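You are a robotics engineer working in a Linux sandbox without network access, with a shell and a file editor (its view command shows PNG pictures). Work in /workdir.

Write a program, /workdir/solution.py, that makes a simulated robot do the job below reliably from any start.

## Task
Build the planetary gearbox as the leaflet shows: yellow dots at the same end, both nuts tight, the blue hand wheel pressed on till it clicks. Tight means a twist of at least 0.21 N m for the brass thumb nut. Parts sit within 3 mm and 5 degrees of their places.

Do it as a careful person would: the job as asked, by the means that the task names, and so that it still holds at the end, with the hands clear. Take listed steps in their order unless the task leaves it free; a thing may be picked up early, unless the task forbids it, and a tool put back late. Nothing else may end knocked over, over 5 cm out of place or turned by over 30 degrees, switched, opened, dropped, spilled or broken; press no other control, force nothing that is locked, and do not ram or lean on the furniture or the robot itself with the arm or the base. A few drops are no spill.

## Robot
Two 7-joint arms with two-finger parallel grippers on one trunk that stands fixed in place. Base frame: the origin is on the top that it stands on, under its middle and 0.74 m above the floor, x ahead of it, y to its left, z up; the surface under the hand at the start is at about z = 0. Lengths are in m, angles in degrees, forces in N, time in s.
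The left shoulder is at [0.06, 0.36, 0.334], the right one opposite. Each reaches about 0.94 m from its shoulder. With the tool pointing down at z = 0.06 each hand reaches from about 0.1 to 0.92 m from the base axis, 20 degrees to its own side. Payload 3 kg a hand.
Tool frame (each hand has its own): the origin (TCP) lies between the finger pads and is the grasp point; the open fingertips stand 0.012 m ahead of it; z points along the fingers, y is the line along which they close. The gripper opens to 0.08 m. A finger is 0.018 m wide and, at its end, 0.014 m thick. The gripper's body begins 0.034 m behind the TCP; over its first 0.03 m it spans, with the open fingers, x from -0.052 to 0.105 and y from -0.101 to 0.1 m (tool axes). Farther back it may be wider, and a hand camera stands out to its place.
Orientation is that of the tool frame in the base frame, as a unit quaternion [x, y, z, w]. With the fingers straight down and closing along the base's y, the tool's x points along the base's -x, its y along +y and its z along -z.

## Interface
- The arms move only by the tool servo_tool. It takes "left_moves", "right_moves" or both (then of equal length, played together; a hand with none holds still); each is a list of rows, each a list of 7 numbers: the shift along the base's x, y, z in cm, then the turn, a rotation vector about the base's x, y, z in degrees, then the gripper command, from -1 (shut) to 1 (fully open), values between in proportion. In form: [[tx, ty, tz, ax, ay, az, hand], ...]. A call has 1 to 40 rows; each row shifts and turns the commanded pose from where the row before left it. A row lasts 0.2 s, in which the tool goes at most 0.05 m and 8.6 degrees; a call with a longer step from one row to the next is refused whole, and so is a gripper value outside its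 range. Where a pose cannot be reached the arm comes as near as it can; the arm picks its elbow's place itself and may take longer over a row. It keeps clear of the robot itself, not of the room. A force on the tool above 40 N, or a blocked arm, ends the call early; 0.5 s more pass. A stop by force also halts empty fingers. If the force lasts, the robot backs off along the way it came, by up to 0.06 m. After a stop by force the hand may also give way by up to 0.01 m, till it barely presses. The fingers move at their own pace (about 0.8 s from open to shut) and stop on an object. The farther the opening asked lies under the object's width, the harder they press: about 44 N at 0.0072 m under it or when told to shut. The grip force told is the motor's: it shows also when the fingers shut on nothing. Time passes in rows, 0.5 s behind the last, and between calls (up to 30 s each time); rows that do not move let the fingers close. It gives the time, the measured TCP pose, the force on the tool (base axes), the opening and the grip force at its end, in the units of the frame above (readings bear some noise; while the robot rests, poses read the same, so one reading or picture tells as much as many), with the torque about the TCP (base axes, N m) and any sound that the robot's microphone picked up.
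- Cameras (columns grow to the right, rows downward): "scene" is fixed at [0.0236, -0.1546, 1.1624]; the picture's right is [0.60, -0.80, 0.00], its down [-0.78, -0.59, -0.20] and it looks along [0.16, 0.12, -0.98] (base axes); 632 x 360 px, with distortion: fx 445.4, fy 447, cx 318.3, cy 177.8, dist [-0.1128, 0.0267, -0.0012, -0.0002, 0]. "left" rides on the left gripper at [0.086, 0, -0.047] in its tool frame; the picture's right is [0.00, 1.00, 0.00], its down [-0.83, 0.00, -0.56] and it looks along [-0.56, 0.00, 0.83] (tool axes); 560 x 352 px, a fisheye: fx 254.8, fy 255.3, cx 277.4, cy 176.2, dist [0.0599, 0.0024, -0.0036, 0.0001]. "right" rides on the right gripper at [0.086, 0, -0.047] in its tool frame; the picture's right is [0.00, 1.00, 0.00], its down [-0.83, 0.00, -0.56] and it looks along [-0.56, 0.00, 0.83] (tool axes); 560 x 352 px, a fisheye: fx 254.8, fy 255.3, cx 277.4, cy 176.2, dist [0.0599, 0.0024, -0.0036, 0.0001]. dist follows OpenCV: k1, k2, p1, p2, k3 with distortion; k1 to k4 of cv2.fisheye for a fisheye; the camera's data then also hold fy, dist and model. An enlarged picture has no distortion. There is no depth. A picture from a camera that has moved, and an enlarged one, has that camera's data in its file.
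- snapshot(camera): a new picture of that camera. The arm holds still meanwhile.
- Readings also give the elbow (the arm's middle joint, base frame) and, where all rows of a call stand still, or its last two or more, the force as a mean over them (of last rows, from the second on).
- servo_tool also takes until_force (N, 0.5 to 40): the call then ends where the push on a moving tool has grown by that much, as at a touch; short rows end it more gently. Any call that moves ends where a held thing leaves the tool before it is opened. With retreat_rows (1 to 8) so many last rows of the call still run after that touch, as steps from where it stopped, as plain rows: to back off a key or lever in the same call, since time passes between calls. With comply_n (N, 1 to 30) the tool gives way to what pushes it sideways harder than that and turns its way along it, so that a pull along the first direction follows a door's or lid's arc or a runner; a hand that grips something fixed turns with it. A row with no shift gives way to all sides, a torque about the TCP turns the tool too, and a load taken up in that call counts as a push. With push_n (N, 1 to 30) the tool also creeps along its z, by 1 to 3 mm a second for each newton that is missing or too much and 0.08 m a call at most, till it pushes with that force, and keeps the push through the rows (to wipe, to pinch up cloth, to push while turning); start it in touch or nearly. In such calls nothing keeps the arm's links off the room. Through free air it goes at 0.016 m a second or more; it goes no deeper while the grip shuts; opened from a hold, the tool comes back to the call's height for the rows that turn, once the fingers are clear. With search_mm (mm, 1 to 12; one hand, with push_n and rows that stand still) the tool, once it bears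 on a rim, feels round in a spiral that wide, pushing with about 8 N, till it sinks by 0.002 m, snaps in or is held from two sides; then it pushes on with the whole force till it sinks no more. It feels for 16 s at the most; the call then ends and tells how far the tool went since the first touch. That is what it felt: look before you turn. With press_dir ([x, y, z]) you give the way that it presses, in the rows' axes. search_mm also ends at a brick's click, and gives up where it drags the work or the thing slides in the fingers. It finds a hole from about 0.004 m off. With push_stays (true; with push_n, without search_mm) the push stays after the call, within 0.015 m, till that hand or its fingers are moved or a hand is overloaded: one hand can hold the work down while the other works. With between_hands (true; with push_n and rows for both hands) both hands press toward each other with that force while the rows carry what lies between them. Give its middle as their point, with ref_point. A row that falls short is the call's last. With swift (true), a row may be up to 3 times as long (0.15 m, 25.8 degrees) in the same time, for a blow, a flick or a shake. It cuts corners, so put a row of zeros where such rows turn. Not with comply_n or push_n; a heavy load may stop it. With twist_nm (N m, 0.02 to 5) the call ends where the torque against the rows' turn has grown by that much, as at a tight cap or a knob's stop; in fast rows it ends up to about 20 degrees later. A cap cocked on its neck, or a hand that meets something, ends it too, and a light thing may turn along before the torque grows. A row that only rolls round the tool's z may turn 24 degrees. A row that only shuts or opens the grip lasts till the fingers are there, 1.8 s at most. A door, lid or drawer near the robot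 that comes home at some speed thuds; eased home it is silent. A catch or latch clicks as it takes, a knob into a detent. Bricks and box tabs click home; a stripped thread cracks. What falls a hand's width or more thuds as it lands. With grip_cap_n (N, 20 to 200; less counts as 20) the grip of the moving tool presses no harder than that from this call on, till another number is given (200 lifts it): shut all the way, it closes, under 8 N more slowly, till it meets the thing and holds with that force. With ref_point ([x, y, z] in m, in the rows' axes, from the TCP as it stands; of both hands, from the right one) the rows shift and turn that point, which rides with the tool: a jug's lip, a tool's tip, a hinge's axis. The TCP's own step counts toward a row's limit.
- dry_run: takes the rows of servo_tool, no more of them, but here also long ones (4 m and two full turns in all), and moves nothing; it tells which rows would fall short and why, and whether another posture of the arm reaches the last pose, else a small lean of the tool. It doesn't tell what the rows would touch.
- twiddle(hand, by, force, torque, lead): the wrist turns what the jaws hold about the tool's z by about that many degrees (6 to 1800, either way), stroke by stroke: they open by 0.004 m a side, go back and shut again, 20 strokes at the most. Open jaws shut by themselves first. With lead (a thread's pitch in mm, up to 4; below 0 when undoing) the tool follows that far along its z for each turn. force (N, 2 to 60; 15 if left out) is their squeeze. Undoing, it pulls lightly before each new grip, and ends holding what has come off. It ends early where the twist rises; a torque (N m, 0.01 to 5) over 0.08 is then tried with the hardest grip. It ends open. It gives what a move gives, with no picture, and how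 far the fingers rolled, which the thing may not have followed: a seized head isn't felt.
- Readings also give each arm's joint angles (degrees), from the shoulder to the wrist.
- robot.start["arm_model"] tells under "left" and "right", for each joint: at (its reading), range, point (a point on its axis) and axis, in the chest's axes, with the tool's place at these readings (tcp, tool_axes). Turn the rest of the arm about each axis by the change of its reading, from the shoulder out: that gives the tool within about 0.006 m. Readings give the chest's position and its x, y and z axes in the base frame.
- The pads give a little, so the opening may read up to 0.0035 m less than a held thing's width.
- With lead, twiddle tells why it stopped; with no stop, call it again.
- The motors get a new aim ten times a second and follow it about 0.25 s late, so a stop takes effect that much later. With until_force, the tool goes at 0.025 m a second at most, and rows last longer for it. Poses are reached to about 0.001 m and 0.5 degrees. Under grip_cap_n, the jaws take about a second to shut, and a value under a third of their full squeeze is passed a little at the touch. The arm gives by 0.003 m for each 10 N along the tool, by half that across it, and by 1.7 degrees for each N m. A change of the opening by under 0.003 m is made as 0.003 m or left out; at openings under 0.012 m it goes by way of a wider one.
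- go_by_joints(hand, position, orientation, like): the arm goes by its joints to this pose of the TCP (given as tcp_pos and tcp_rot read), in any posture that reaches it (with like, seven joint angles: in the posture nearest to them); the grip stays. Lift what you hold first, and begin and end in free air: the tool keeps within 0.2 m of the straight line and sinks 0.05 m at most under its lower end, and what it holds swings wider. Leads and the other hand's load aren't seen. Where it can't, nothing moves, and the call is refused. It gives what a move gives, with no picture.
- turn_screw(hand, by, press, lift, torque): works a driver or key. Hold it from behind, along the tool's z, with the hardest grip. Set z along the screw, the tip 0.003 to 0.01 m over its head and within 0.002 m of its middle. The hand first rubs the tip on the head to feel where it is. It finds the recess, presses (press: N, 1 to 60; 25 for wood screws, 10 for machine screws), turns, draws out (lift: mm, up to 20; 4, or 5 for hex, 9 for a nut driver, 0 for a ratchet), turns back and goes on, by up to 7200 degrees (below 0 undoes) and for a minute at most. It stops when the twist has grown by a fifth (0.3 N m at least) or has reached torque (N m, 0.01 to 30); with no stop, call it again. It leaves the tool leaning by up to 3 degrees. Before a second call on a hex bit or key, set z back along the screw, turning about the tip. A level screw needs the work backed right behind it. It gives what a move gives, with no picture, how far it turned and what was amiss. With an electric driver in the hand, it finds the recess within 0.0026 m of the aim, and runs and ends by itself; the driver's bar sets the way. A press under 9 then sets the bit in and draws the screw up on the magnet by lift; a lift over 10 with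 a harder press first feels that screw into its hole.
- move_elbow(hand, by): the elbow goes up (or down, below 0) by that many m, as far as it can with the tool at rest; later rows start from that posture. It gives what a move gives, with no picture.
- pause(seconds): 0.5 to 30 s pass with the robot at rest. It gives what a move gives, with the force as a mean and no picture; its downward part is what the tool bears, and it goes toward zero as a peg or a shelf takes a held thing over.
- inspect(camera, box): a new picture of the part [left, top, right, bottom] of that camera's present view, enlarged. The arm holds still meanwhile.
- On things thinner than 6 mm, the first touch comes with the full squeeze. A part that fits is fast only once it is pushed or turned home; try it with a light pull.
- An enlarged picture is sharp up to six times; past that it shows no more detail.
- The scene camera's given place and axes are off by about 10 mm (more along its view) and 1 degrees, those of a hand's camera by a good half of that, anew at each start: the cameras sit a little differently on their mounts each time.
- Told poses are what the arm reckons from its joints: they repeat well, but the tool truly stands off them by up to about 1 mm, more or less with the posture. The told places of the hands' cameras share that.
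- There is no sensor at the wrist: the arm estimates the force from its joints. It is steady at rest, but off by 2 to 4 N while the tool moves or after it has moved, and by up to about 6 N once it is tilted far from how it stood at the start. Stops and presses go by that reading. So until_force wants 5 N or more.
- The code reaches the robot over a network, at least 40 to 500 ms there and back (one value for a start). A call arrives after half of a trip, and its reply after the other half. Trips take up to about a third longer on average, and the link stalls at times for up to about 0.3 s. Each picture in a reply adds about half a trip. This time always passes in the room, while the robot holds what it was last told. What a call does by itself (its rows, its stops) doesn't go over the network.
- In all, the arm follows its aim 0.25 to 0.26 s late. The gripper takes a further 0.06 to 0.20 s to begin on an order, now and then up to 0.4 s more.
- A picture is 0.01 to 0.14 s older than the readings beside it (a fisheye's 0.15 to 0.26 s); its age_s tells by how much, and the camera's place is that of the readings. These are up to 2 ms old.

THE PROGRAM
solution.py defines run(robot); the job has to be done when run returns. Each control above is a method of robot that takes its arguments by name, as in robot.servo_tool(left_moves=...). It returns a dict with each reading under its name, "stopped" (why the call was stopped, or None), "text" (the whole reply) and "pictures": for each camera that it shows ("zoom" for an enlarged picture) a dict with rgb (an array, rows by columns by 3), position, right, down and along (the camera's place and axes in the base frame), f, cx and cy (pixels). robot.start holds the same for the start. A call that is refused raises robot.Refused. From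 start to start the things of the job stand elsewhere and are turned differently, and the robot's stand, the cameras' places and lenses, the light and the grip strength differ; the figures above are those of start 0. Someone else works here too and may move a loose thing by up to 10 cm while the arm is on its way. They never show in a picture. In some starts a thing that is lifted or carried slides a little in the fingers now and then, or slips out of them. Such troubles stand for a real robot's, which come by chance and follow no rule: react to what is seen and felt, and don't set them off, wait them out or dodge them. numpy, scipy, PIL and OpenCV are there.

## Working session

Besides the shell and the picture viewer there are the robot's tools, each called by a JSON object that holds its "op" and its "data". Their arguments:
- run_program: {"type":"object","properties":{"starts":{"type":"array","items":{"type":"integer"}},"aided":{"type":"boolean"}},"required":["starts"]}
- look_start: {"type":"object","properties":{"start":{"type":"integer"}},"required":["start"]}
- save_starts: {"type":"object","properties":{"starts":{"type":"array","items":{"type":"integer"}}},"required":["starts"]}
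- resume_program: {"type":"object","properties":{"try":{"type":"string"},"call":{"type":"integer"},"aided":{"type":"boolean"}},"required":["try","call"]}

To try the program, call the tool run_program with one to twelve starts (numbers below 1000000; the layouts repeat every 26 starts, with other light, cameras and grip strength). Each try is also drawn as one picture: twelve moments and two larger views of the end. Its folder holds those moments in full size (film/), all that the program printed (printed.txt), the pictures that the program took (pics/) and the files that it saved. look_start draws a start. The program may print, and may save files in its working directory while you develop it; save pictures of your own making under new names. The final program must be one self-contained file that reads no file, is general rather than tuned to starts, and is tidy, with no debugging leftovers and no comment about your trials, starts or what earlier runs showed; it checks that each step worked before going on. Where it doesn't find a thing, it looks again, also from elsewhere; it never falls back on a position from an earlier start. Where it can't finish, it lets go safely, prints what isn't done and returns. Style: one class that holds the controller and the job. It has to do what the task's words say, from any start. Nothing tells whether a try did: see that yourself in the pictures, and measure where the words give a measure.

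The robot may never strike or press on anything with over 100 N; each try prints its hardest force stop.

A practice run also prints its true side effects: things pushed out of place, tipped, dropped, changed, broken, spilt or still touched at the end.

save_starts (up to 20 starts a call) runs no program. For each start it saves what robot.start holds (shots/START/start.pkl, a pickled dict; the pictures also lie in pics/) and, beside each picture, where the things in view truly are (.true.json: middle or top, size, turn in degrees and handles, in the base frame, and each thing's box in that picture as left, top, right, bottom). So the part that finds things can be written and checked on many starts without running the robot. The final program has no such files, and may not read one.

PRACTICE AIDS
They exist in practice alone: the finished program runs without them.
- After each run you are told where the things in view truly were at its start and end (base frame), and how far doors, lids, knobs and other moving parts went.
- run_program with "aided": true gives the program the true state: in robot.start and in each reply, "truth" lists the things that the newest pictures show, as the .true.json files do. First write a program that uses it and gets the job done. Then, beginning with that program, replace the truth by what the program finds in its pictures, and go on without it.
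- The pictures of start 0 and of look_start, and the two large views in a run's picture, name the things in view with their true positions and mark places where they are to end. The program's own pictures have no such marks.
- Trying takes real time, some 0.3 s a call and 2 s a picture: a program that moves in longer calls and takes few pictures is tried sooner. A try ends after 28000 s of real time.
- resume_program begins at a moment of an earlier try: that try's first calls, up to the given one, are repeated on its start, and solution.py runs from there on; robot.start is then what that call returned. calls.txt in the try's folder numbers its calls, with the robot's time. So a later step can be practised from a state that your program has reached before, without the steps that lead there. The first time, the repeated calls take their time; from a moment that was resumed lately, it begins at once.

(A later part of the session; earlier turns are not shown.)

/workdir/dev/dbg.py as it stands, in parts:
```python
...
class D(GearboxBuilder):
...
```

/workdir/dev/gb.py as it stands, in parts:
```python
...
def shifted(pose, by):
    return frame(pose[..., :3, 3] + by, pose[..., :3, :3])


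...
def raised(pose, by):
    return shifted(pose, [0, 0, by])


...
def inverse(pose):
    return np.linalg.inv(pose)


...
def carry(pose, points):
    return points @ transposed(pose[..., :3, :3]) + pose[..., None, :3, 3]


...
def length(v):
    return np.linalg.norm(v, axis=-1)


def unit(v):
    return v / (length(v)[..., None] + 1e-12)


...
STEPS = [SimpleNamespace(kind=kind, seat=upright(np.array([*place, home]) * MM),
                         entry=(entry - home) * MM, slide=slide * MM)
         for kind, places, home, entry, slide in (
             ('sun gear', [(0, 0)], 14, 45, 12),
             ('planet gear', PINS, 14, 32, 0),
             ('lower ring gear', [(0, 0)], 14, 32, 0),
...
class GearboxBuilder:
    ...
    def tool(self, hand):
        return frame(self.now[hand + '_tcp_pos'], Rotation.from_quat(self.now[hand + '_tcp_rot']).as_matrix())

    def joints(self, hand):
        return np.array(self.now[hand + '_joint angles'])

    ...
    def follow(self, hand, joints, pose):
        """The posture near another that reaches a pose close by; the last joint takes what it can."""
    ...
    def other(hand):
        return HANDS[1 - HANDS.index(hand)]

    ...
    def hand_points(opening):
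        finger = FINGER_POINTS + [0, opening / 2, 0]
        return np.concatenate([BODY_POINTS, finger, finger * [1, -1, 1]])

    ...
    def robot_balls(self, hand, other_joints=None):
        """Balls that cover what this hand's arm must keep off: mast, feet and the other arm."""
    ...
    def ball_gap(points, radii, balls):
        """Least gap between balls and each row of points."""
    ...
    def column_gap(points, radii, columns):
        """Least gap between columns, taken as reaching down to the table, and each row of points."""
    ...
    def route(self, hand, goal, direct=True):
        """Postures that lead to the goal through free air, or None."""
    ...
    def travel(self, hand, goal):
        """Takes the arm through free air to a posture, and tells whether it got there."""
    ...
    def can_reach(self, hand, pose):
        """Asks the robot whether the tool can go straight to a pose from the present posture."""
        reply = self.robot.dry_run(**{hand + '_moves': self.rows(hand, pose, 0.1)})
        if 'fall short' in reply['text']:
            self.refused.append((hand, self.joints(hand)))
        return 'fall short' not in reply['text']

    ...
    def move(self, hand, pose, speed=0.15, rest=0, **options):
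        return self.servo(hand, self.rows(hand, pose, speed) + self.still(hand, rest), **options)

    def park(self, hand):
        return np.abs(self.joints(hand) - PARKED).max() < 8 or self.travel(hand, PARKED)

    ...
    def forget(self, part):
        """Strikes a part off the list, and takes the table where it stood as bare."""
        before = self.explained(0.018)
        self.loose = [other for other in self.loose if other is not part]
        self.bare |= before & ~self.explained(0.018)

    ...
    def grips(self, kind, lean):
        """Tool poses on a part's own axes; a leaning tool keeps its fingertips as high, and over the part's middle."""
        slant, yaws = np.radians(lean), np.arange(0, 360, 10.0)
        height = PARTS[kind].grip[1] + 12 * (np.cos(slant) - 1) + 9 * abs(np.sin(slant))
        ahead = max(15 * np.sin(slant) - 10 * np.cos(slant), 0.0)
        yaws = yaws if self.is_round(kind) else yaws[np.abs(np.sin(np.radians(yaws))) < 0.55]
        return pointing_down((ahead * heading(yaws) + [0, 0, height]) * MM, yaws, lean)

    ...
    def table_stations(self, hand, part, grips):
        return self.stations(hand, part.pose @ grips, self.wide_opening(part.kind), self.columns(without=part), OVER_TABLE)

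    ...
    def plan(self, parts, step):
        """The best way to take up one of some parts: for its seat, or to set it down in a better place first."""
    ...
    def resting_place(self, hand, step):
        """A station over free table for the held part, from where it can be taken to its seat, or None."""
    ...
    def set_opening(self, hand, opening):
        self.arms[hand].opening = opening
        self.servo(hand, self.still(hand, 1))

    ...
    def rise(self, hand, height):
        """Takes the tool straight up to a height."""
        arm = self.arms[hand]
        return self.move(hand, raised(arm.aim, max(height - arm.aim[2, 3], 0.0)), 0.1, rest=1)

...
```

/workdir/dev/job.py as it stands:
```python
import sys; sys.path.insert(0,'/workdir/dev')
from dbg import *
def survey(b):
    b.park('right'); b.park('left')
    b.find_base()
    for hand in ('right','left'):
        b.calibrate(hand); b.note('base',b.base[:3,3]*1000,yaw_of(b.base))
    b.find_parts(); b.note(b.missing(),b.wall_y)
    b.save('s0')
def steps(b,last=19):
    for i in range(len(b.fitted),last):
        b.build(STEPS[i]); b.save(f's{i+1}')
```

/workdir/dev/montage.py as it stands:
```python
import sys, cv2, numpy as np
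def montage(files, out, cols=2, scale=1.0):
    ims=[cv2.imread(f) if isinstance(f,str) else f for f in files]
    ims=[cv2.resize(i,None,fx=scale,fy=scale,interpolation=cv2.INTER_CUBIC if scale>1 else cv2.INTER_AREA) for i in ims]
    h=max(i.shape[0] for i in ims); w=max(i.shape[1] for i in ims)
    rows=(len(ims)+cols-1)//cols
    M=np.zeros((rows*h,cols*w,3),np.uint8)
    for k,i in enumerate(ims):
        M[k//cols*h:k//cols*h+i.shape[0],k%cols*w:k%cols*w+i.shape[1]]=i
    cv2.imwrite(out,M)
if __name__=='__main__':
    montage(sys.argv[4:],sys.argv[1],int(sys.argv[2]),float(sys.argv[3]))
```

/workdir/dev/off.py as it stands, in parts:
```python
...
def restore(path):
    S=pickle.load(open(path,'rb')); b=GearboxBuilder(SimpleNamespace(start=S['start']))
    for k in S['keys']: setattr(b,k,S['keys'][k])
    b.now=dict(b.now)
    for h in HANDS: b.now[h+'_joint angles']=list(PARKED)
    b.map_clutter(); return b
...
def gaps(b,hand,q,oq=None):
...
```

View /tmp/m2.png

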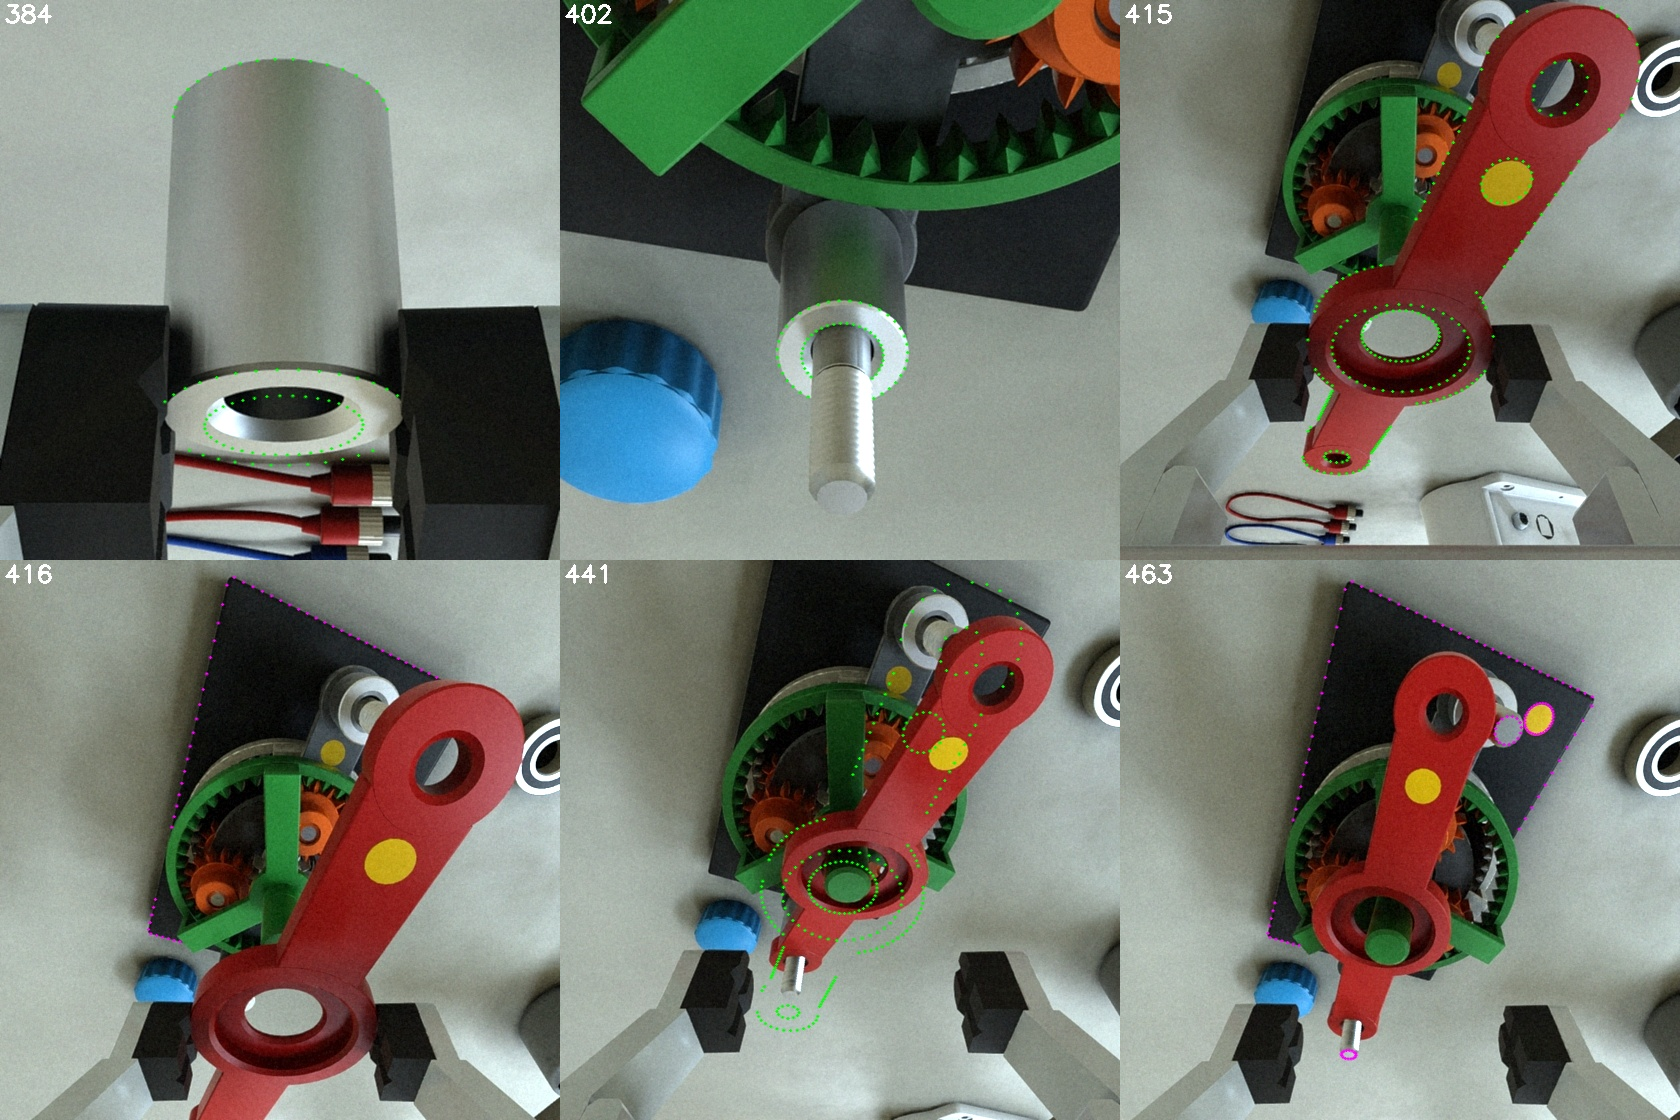

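```bash
cd /workdir; cat > dev/stats.py <<'E'
import sys,re,numpy as np,collections
np.set_printoptions(precision=2,suppress=True,linewidth=200)
R=collections.defaultdict(list)
num=lambda s:[float(x) for x in re.findall(r'-?\d+\.\d*',s)]
for run in sys.argv[1:]:
    kind=None;cur=None
    for l in open(run+'/log.txt'):
        if '] ' not in l: continue
        t=l.split('] ',1)[1]
        if t.startswith('PLAN'): kind=' '.join(t.split()[1:3])
        if t.startswith('above'): cur=dict(a=num(t)[:6],d=[],s=0,t=0,run=run[5:],n=l.split()[0][1:])
        if cur and t.startswith('down'): cur['d'].append(num(t))
        if cur and t.startswith('searched'): cur['s']=1; cur['stuck']=cur['d'][-1]
        if cur and t.startswith('turned'): cur['t']+=1
        if cur and t.startswith('seated'): cur['seat']=num(t); R[kind].append(cur); cur=None
for k,v in R.items():
    a=np.array([c['a'] for c in v]); d=np.array([c['d'][-1] for c in v if c['d']]); s=np.array([c['seat'] for c in v])
    h=lambda x:np.hypot(x[:,0],x[:,1])
    print(f"{k:15} n={len(v)} above rms {np.sqrt((h(a)**2).mean()):.2f} max {h(a).max():.2f} yaw {a[:,5].std():.2f}| end rms {np.sqrt((h(d)**2).mean()):.2f} max {h(d).max():.2f} z {d[:,2].mean():.2f}+-{d[:,2].std():.2f} searched {sum(c['s'] for c in v)} turned {sum(c['t']>0 for c in v)} seat z {s[:,2].mean():.2f}+-{s[:,2].std():.2f}")
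    for c in v:
        if c['s']: print('      ',c['run'],c['n'],'above',np.array(c['a'][:2]),'stuck',np.array(c['stuck'][:3]),'end',np.array(c['d'][-1][:3]),'F',np.array(c['d'][-1][6:8]))
E
python3 dev/stats.py runs/039_start* runs/043_start*
```

```text
sun gear        n=15 above rms 0.39 max 0.68 yaw 0.10| end rms 0.72 max 1.31 z 14.90+-8.43 searched 4 turned 0 seat z 0.45+-0.46
       039_start1 74 above [0.37 0.51] stuck [-0.03 -0.79 28.23] end [-0.03 -0.79 28.23] F [-0.6 -2.6]
       039_start9 74 above [ 0.16 -0.17] stuck [-0.84  0.93 28.49] end [-0.84  0.93 28.49] F [-3.3  0.7]
       043_start15 78 above [-0.47 -0.12] stuck [-0.87 -0.22 28.68] end [-0.87 -0.22 28.68] F [-1.2  3.2]
       043_start23 77 above [0.08 0.02] stuck [-0.02  0.22 29.67] end [-0.02  0.22 29.67] F [-1.   0.8]
planet gear     n=87 above rms 0.53 max 1.12 yaw 0.17| end rms 0.64 max 1.51 z 0.43+-2.41 searched 3 turned 18 seat z 0.67+-0.57
       043_start15 120 above [-0.35 -0.17] stuck [-0.65  0.03 15.62] end [-0.65  0.03 15.62] F [-2.9  2.9]
       043_start17 119 above [ 0.47 -0.66] stuck [-0.03 -0.66 17.12] end [-0.53 -0.46  1.82] F [-2.7 -4.2]
       043_start23 119 above [0.42 0.22] stuck [-0.08 -0.08 15.69] end [-0.08 -0.08 15.69] F [-1.7  5.6]
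lower ring      n=14 above rms 0.49 max 0.74 yaw 0.09| end rms 0.41 max 1.03 z 1.00+-0.93 searched 0 turned 6 seat z 1.25+-0.28
spacer sleeve   n=54 above rms 0.46 max 0.96 yaw 0.12| end rms 0.49 max 1.72 z 14.20+-15.37 searched 1 turned 1 seat z 0.79+-0.80
       043_start15 246 above [-0.1  0.3] stuck [ 0.1   0.3  83.02] end [ 0.1   0.3  83.02] F [0.3 2.5]
pin bridge      n=14 above rms 0.60 max 1.01 yaw 0.11| end rms 0.45 max 0.75 z 0.25+-0.25 searched 0 turned 1 seat z 0.32+-0.30
upper ring      n=14 above rms 0.46 max 0.79 yaw 0.18| end rms 0.48 max 0.75 z 0.49+-1.96 searched 0 turned 4 seat z 0.82+-0.31
bearing bridge  n=12 above rms 0.47 max 0.84 yaw 0.15| end rms 1.49 max 5.00 z 0.88+-3.54 searched 1 turned 2 seat z 0.04+-0.28
       043_start17 418 above [-0.77  0.34] stuck [ 0.13 -0.46 26.18] end [-4.47  2.24 12.58] F [-3.1  0.3]
ball bearing    n=11 above rms 0.55 max 1.10 yaw 0.16| end rms 0.66 max 1.05 z 0.28+-0.57 searched 0 turned 1 seat z 0.65+-0.39
thumb nut       n=20 above rms 0.45 max 0.85 yaw 0.15| end rms 0.55 max 0.91 z 7.96+-0.49 searched 0 turned 0 seat z 7.96+-0.34
hand wheel      n=9 above rms 0.41 max 0.69 yaw 0.18| end rms 0.37 max 0.54 z 4.42+-3.50 searched 1 turned 0 seat z -0.02+-0.29
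       043_start25 619 above [0.03 0.09] stuck [ 0.53 -0.11 11.39] end [ 0.53 -0.11 11.39] F [-1.4  1.5]
```

```bash
cd /workdir; sed -n '/^\[214 /,/^\[230 /p' runs/043_start15/log.txt | cut -c1-200; sed -n '/^\[402 717s 822r\] PLAN/,/^\[428 /p' runs/043_start15/log.txt | cut -c1-220; sed -n 404,428p runs/043_start15/calls.txt | awk '{printf "%s:%s ",$1,$4}'; for s in 3 18 8 23 20 25 4 17; do echo -n "$s:$(grep -c REFUSED runs/043_start$s/log.txt) "; done
```

```text
[214 370s 445r] seated [-0.15 -0.44  0.52  0.68  0.08 -0.  ] 0.87
[214 370s 445r] saved s6 445
[214 370s 449r] PLAN spacer sleeve right 11.87 True [ 119.78 -475.76] [-62.  -1.  -5. 166.   3.  70.   1.]
[217 379s 454r] close spacer sleeve [0.78 0.5  0.08] 0.82
[220 383s 456r] at grip [-0.1   0.22 -0.16] None
[221 384s 457r] gripped 16.8 42.0 [0.4, 1.2, 2.2]
[224 390s 463r]   stop: stopped (right hand): the arm was blocked; the commanded pose is now the measured one
[228 398s 471r]   stop: stopped in row 14 (right hand): the force on the tool changed by as much as was asked; the comm
[228 398s 471r]   TRUTH new spacer sleeve [370. -30.  13.] [0.018, 0.017, 0.025] tcp [375.6 -26.8  29.7]
[230 406s 474r] PLAN spacer sleeve left 3.28 False [370. -30.] [ 48.  15.   4. 138.  -2.  27. -27.]
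[402 717s 822r] PLAN spacer sleeve left 13.71 True [ 154.63 -300.33] [ 33.  50.  45. 106.  40.  36.  61.]
REFUSED go_by_joints [ 33.  50.  45. 106.  40.  36.  61.] it found no way there; nothing moved
REFUSED go_by_joints [ 33.  50.  45. 106.  40.  36.  61.] it found no way there; nothing moved
REFUSED go_by_joints [ 33.  50.  45. 106.  40.  36.  61.] it found no way there; nothing moved
REFUSED go_by_joints [ 33.  50.  45. 106.  40.  36.  61.] it found no way there; nothing moved
[407 731s 830r] PLAN spacer sleeve left 13.49 True [ 154.63 -300.33] [ 23.  59.  56. 108.  20.  31.  73.]
REFUSED go_by_joints [ 23.  59.  56. 108.  20.  31.  73.] it found no way there; nothing moved
REFUSED go_by_joints [ 23.  59.  56. 108.  20.  31.  73.] it found no way there; nothing moved
REFUSED go_by_joints [ 23.  59.  56. 108.  20.  31.  73.] it found no way there; nothing moved
REFUSED go_by_joints [ 23.  59.  56. 108.  20.  31.  73.] it found no way there; nothing moved
[410 739s 835r] PLAN spacer sleeve left 13.55 True [ 154.63 -300.33] [ 46.  43.  30. 104.  56.  44.  53.]
REFUSED go_by_joints [ 46.  43.  30. 104.  56.  44.  53.] it found no way there; nothing moved
REFUSED go_by_joints [ 46.  43.  30. 104.  56.  44.  53.] it found no way there; nothing moved
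REFUSED go_by_joints [ 46.  43.  30. 104.  56.  44.  53.] it found no way there; nothing moved
REFUSED go_by_joints [ 46.  43.  30. 104.  56.  44.  53.] it found no way there; nothing moved
[413 747s 841r] PLAN spacer sleeve left 13.62 True [ 154.63 -300.33] [ 69.  39.   3. 103.  72.  56.  47.]
REFUSED go_by_joints [ 69.  39.   3. 103.  72.  56.  47.] it found no way there; nothing moved
REFUSED go_by_joints [ 69.  39.   3. 103.  72.  56.  47.] it found no way there; nothing moved
REFUSED go_by_joints [ 69.  39.   3. 103.  72.  56.  47.] it found no way there; nothing moved
REFUSED go_by_joints [ 69.  39.   3. 103.  72.  56.  47.] it found no way there; nothing moved
[416 753s 844r] PLAN spacer sleeve right 14.06 True [ 154.63 -300.33] [ 45.  -3. -15. 169.  -0.  69.   1.]
REFUSED go_by_joints [ 45.  -3. -15. 169.  -0.  69.   1.] it found no way there; nothing moved
REFUSED go_by_joints [ 45.  -3. -15. 169.  -0.  69.   1.] it found no way there; nothing moved
REFUSED go_by_joints [ 45.  -3. -15. 169.  -0.  69.   1.] it found no way there; nothing moved
REFUSED go_by_joints [ 45.  -3. -15. 169.  -0.  69.   1.] it found no way there; nothing moved
[422 767s 853r] PLAN spacer sleeve right 13.98 True [ 154.63 -300.33] [  8.  -3.  23. 169.   2.  69.  -1.]
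REFUSED go_by_joints [  8.  -3.  23. 169.   2.  69.  -1.] it found no way there; nothing moved
REFUSED go_by_joints [  8.  -3.  23. 169.   2.  69.  -1.] it found no way there; nothing moved
REFUSED go_by_joints [  8.  -3.  23. 169.   2.  69.  -1.] it found no way there; nothing moved
REFUSED go_by_joints [  8.  -3.  23. 169.   2.  69.  -1.] it found no way there; nothing moved
[425 773s 857r] PLAN spacer sleeve right 14.38 True [ 154.63 -300.33] [ 68.  -4. -33. 169.  -5.  69.   1.]
REFUSED go_by_joints [ 68.  -4. -33. 169.  -5.  69.   1.] it found no way there; nothing moved
REFUSED go_by_joints [ 68.  -4. -33. 169.  -5.  69.   1.] it found no way there; nothing moved
REFUSED go_by_joints [ 68.  -4. -33. 169.  -5.  69.   1.] it found no way there; nothing moved
REFUSED go_by_joints [ 68.  -4. -33. 169.  -5.  69.   1.] it found no way there; nothing moved
[428 780s 861r] PLAN spacer sleeve left 14.46 True [ 154.63 -300.33] [-145.  -48. -138.  106.   43.   37.   59.]
404:go_by_joints 405:go_by_joints 406:go_by_joints 407:go_by_joints 408:go_by_joints 409:go_by_joints 410:go_by_joints 411:go_by_joints 412:go_by_joints 413:go_by_joints 414:go_by_joints 415:go_by_joints 416:go_by_joints 417:go_by_joints 418:go_by_joints 419:go_by_joints 420:go_by_joints 421:go_by_joints 422:go_by_joints 423:go_by_joints 424:go_by_joints 425:go_by_joints 426:go_by_joints 427:go_by_joints 428:go_by_joints 3:0 18:0 8:0 23:0 20:0 25:0 4:0 17:0 
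```

```bash
cd /workdir; cat > solution.py <<'E'
import os; os.environ['OMP_NUM_THREADS']='1'; os.environ['OPENBLAS_NUM_THREADS']='1'
import sys; sys.path.insert(0,'/workdir/dev')
from job import *
def run(robot):
    b=D(robot,'/workdir/runs/043_start15/s0.pkl'); b.park('left'); b.park('right')
    part=min(b.loose,key=lambda p:length(p.pose[:2,3]-[.155,-.3]))
    for hand in ('left','right'):
        b.park(b.other(hand)); b.set_opening(hand,.024)
        g=b.grips(part.kind,55); st=b.table_stations(hand,part,g); s=min(st.values(),key=lambda s:s.cost)
        out=unit(np.r_[part.pose[:2,3]-[.06,-.36],0])
        feet=np.array([[.06,-.36,.1,0,.155]])
        def go(pose,like):
            q=like
            try:
                r=robot.go_by_joints(hand=hand,position=pose[:3,3].tolist(),orientation=Rotation.from_matrix(pose[:3,:3]).as_quat().tolist(),like=list(map(float,like))); b.now=r; b.arms[hand].aim=pose; return 'ok '+str(r['stopped'])
            except robot.Refused as e: return 'REF'
        far=shifted(raised(s.tool,.16),out*.03); q=b.follow(hand,b.follow(hand,s.joints,raised(s.tool,.12)),far); print(hand,'far',b.travel(hand,q))
        for up,d in ((.16,0),(.14,0),(.12,0),(.08,.025),(.08,.02),(.08,.015),(.08,.01),(.08,.005),(.08,0)):
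            pose=shifted(raised(s.tool,up),out*d); pts=carry(pose[None],b.hand_points(.024))
            print(hand,up,d,'gap',(b.column_gap(pts,0,feet)*1000).round(1),(b.ball_gap(pts,0,b.robot_balls(hand))*1000).round(1),go(pose,b.follow(hand,s.joints,pose)))
        print('servo',b.can_reach(hand,raised(s.tool,.08)),b.can_reach(hand,s.tool),b.move(hand,raised(s.tool,.08),rest=1),(b.tool(hand)-raised(s.tool,.08))[:3,3]*1000)
        print('leave',go(far,q))
        b.rise(hand,.2)
E
cat > /tmp/bl.py <<'E'
import sys; sys.path.insert(0,'/workdir/dev')
from off import *
b=restore('/workdir/runs/043_start15/s6.pkl'); step=STEPS[6]
part=min(b.loose,key=lambda p:length(p.pose[:2,3]-[.12,-.476])); pl=b.plan([part],step); print(pl.joints.round())
b.forget(part); b.now['right_joint angles']=list(pl.joints); b.arms['right'].opening=0; b.arms['right'].load=SimpleNamespace(kind=step.kind,pose=inverse(pl.grip))
d=b.resting_place('right',step); r=b.route('right',d.joints); print(np.round(r))
a=pl.joints
for q in r:
    for t in np.linspace(0,1,7): print((a+t*(q-a)).round(),*gaps(b,'right',a+t*(q-a)))
    a=q
print(b.arms['right'].limits)
E
OMP_NUM_THREADS=1 python3 /tmp/bl.py | cut -c1-250; sed -n 221,227p runs/043_start15/calls.txt
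```

```text
[-62.  -1.  -5. 166.   3.  70.   1.]
[[-11.  18.   0. 133.  -1.  84.   1.]
 [ 42.  38.   6. 100.  -5.  97.   1.]]
[-62.  -1.  -5. 166.   3.  70.   1.] [ 0.12 -0.48  0.11] {'pole': (306, 2), 'plate': (432, 8), 'other': (583, 2), 'lfoot': (698, 2), 'rfoot': (62, 8), 'own': (90, 4), 'fore': 37, 'low': 160}
[-53.   2.  -4. 161.   2.  72.   1.] [ 0.16 -0.5   0.11] {'pole': (319, 2), 'plate': (450, 8), 'other': (597, 2), 'lfoot': (708, 2), 'rfoot': (93, 8), 'own': (104, 4), 'fore': 37, 'low': 162}
[-45.   5.  -3. 155.   2.  74.   1.] [ 0.2  -0.5   0.12] {'pole': (330, 2), 'plate': (463, 8), 'other': (607, 2), 'lfoot': (713, 2), 'rfoot': (124, 8), 'own': (118, 4), 'fore': 37, 'low': 164}
[-36.   9.  -2. 150.   1.  77.   1.] [ 0.24 -0.5   0.12] {'pole': (338, 2), 'plate': (471, 8), 'other': (614, 3), 'lfoot': (716, 2), 'rfoot': (154, 8), 'own': (132, 4), 'fore': 37, 'low': 166}
[-28.  12.  -1. 144.   0.  79.   1.] [ 0.28 -0.48  0.12] {'pole': (342, 2), 'plate': (472, 8), 'other': (603, 3), 'lfoot': (713, 2), 'rfoot': (183, 8), 'own': (143, 4), 'fore': 37, 'low': 167}
[-19.  15.  -0. 139.  -0.  81.   1.] [ 0.33 -0.46  0.12] {'pole': (343, 2), 'plate': (465, 8), 'other': (588, 3), 'lfoot': (696, 3), 'rfoot': (212, 8), 'own': (152, 4), 'fore': 37, 'low': 168}
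[-11.  18.   0. 133.  -1.  84.   1.] [ 0.37 -0.42  0.12] {'pole': (339, 3), 'plate': (449, 8), 'other': (568, 3), 'lfoot': (674, 3), 'rfoot': (218, 2), 'own': (160, 4), 'fore': 37, 'low': 169}
[-11.  18.   0. 133.  -1.  84.   1.] [ 0.37 -0.42  0.12] {'pole': (339, 3), 'plate': (449, 8), 'other': (568, 3), 'lfoot': (674, 3), 'rfoot': (218, 2), 'own': (160, 4), 'fore': 37, 'low': 169}
[ -2.  22.   1. 128.  -1.  86.   1.] [ 0.4  -0.37  0.12] {'pole': (322, 3), 'plate': (426, 8), 'other': (543, 3), 'lfoot': (647, 3), 'rfoot': (217, 2), 'own': (168, 4), 'fore': 37, 'low': 168}
[  7.  25.   2. 122.  -2.  88.   1.] [ 0.42 -0.31  0.12] {'pole': (300, 3), 'plate': (397, 8), 'other': (516, 3), 'lfoot': (613, 8), 'rfoot': (215, 2), 'own': (175, 4), 'fore': 37, 'low': 167}
[ 16.  28.   3. 117.  -3.  90.   1.] [ 0.43 -0.24  0.12] {'pole': (274, 3), 'plate': (363, 8), 'other': (489, 3), 'lfoot': (553, 8), 'rfoot': (214, 2), 'own': (181, 4), 'fore': 37, 'low': 165}
[ 24.  32.   4. 111.  -3.  93.   1.] [ 0.43 -0.17  0.12] {'pole': (244, 3), 'plate': (326, 8), 'other': (428, 4), 'lfoot': (477, 4), 'rfoot': (212, 2), 'own': (187, 4), 'fore': 37, 'low': 164}
[ 33.  35.   5. 105.  -4.  95.   1.] [ 0.41 -0.1   0.11] {'pole': (210, 3), 'plate': (286, 8), 'other': (348, 4), 'lfoot': (392, 4), 'rfoot': (211, 2), 'own': (192, 4), 'fore': 37, 'low': 162}
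[ 42.  38.   6. 100.  -5.  97.   1.] [ 0.37 -0.03  0.11] {'pole': (172, 3), 'plate': (241, 8), 'other': (262, 4), 'lfoot': (302, 4), 'rfoot': (209, 2), 'own': (197, 4), 'fore': 37, 'low': 160}
[[-164.  164.]
 [ -99.   99.]
 [-164.  164.]
 [   6.  174.]
 [-164.  164.]
 [ -33.  179.]
 [-209.  119.]]
221 384.4 s servo_tool
222 386.2 s servo_tool
223 390.0 s go_by_joints
224 391.6 s go_by_joints
225 395.5 s go_by_joints
226 395.8 s dry_run
227 397.9 s servo_tool
```

{"op": "run_program", "data": {"starts": [15], "aided": true}}

```text
start 15: the program ran to its end; ended at 50 s after 37 calls; force stops 0; side effects: none; picture: runs/044_start15/film.png
truly, at the start (base frame, m): gearbox base middle [0.278, -0.155, 0.049], turned 0.0 degrees; sun gear middle [0.175, 0.034, 0.01], turned 81.0 degrees; planet gear middle [0.119, -0.041, 0.01], turned 155.0 degrees; planet gear middle [0.216, 0.134, 0.01], turned 134.0 degrees; planet gear middle [0.194, 0.234, 0.01], turned -41.0 degrees; planet gear middle [0.232, 0.034, 0.01], turned 156.0 degrees; planet gear middle [0.295, 0.055, 0.01], turned 67.0 degrees; planet gear middle [0.364, 0.24, 0.01], turned 116.0 degrees; lower ring gear middle [0.412, 0.068, 0.032], turned -139.0 degrees; upper ring gear middle [0.455, -0.566, 0.027], turned 111.0 degrees; pin bridge middle [0.435, -0.104, 0.013], turned -87.0 degrees; bearing bridge middle [0.43, -0.36, 0.004], turned -86.0 degrees; spacer sleeve middle [0.32, -0.395, 0.013], turned -10.0 degrees; spacer sleeve middle [0.121, -0.475, 0.013], turned -20.0 degrees; spacer sleeve middle [0.156, -0.3, 0.013], turned -14.0 degrees; spacer sleeve middle [0.068, -0.544, 0.013], turned 78.0 degrees
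truly, at the end (base frame, m): gearbox base middle [0.278, -0.155, 0.049], turned 0.0 degrees; sun gear middle [0.175, 0.034, 0.01], turned 81.0 degrees; planet gear middle [0.119, -0.041, 0.01], turned 155.0 degrees; planet gear middle [0.216, 0.134, 0.01], turned 134.0 degrees; planet gear middle [0.194, 0.234, 0.01], turned -41.0 degrees; planet gear middle [0.232, 0.034, 0.01], turned 156.0 degrees; planet gear middle [0.295, 0.055, 0.01], turned 67.0 degrees; planet gear middle [0.364, 0.24, 0.01], turned 116.0 degrees; lower ring gear middle [0.412, 0.068, 0.032], turned -139.0 degrees; upper ring gear middle [0.455, -0.566, 0.027], turned 111.0 degrees; pin bridge middle [0.435, -0.104, 0.013], turned -87.0 degrees; bearing bridge middle [0.43, -0.36, 0.004], turned -86.0 degrees; spacer sleeve middle [0.32, -0.395, 0.013], turned -10.0 degrees; spacer sleeve middle [0.121, -0.475, 0.013], turned -20.0 degrees; spacer sleeve middle [0.156, -0.3, 0.013], turned -14.0 degrees; spacer sleeve middle [0.068, -0.544, 0.013], turned 78.0 degrees
left far True
left 0.16 0 gap [25.2] [26.5] ok None
left 0.14 0 gap [12.1] [34.2] ok None
left 0.12 0 gap [3.6] [45.1] REF
left 0.08 0.025 gap [28.5] [69.9] ok None
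left 0.08 0.02 gap [23.5] [64.9] ok None
left 0.08 0.015 gap [18.5] [60.] ok None
left 0.08 0.01 gap [13.6] [55.] ok None
left 0.08 0.005 gap [8.6] [50.] ok None
left 0.08 0 gap [3.6] [45.1] REF
servo True False None [1.59 0.76 0.34]
leave ok None
right far True
right 0.16 0 gap [25.2] [45.1] ok None
right 0.14 0 gap [12.1] [45.2] ok None
right 0.12 0 gap [3.6] [45.1] ok None
right 0.08 0.025 gap [28.5] [69.9] ok None
right 0.08 0.02 gap [23.5] [64.9] ok None
right 0.08 0.015 gap [18.5] [60.] ok None
right 0.08 0.01 gap [13.6] [55.] ok None
right 0.08 0.005 gap [8.6] [50.] ok None
right 0.08 0 gap [3.6] [45.1] REF
servo True True None [0.69 0.66 0.34]
leave ok None
```

```bash
cd /workdir; wc -l src/*.py dev/*.py; cat solution.py
```

```text
   301 src/a_head.py
   372 src/b_motion.py
   159 src/c_vision.py
   318 src/d_survey.py
   139 src/e_plan.py
   470 src/f_handle.py
    25 dev/ba0.py
    21 dev/ba1.py
    21 dev/ba2.py
    49 dev/ba3.py
    17 dev/caltest.py
    76 dev/dbg.py
   125 dev/e_handle_old.py
     5 dev/ed.py
    52 dev/exp_put.py
  1759 dev/gb.py
    35 dev/geo.py
    53 dev/geo2.py
    12 dev/job.py
    59 dev/kin.py
    45 dev/lib.py
    57 dev/meas.py
    12 dev/montage.py
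    55 dev/off.py
    30 dev/plantest.py
     6 dev/pr.py
    21 dev/stats.py
     7 dev/t1.py
    11 dev/t2.py
    18 dev/top.py
    24 dev/why.py
  4354 total
import os; os.environ['OMP_NUM_THREADS']='1'; os.environ['OPENBLAS_NUM_THREADS']='1'
import sys; sys.path.insert(0,'/workdir/dev')
from job import *
def run(robot):
    b=D(robot,'/workdir/runs/043_start15/s0.pkl'); b.park('left'); b.park('right')
    part=min(b.loose,key=lambda p:length(p.pose[:2,3]-[.155,-.3]))
    for hand in ('left','right'):
        b.park(b.other(hand)); b.set_opening(hand,.024)
        g=b.grips(part.kind,55); st=b.table_stations(hand,part,g); s=min(st.values(),key=lambda s:s.cost)
        out=unit(np.r_[part.pose[:2,3]-[.06,-.36],0])
        feet=np.array([[.06,-.36,.1,0,.155]])
        def go(pose,like):
            q=like
            try:
                r=robot.go_by_joints(hand=hand,position=pose[:3,3].tolist(),orientation=Rotation.from_matrix(pose[:3,:3]).as_quat().tolist(),like=list(map(float,like))); b.now=r; b.arms[hand].aim=pose; return 'ok '+str(r['stopped'])
            except robot.Refused as e: return 'REF'
        far=shifted(raised(s.tool,.16),out*.03); q=b.follow(hand,b.follow(hand,s.joints,raised(s.tool,.12)),far); print(hand,'far',b.travel(hand,q))
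        for up,d in ((.16,0),(.14,0),(.12,0),(.08,.025),(.08,.02),(.08,.015),(.08,.01),(.08,.005),(.08,0)):
            pose=shifted(raised(s.tool,up),out*d); pts=carry(pose[None],b.hand_points(.024))
            print(hand,up,d,'gap',(b.column_gap(pts,0,feet)*1000).round(1),(b.ball_gap(pts,0,b.robot_balls(hand))*1000).round(1),go(pose,b.follow(hand,s.joints,pose)))
        print('servo',b.can_reach(hand,raised(s.tool,.08)),b.can_reach(hand,s.tool),b.move(hand,raised(s.tool,.08),rest=1),(b.tool(hand)-raised(s.tool,.08))[:3,3]*1000)
        print('leave',go(far,q))
        b.rise(hand,.2)
```

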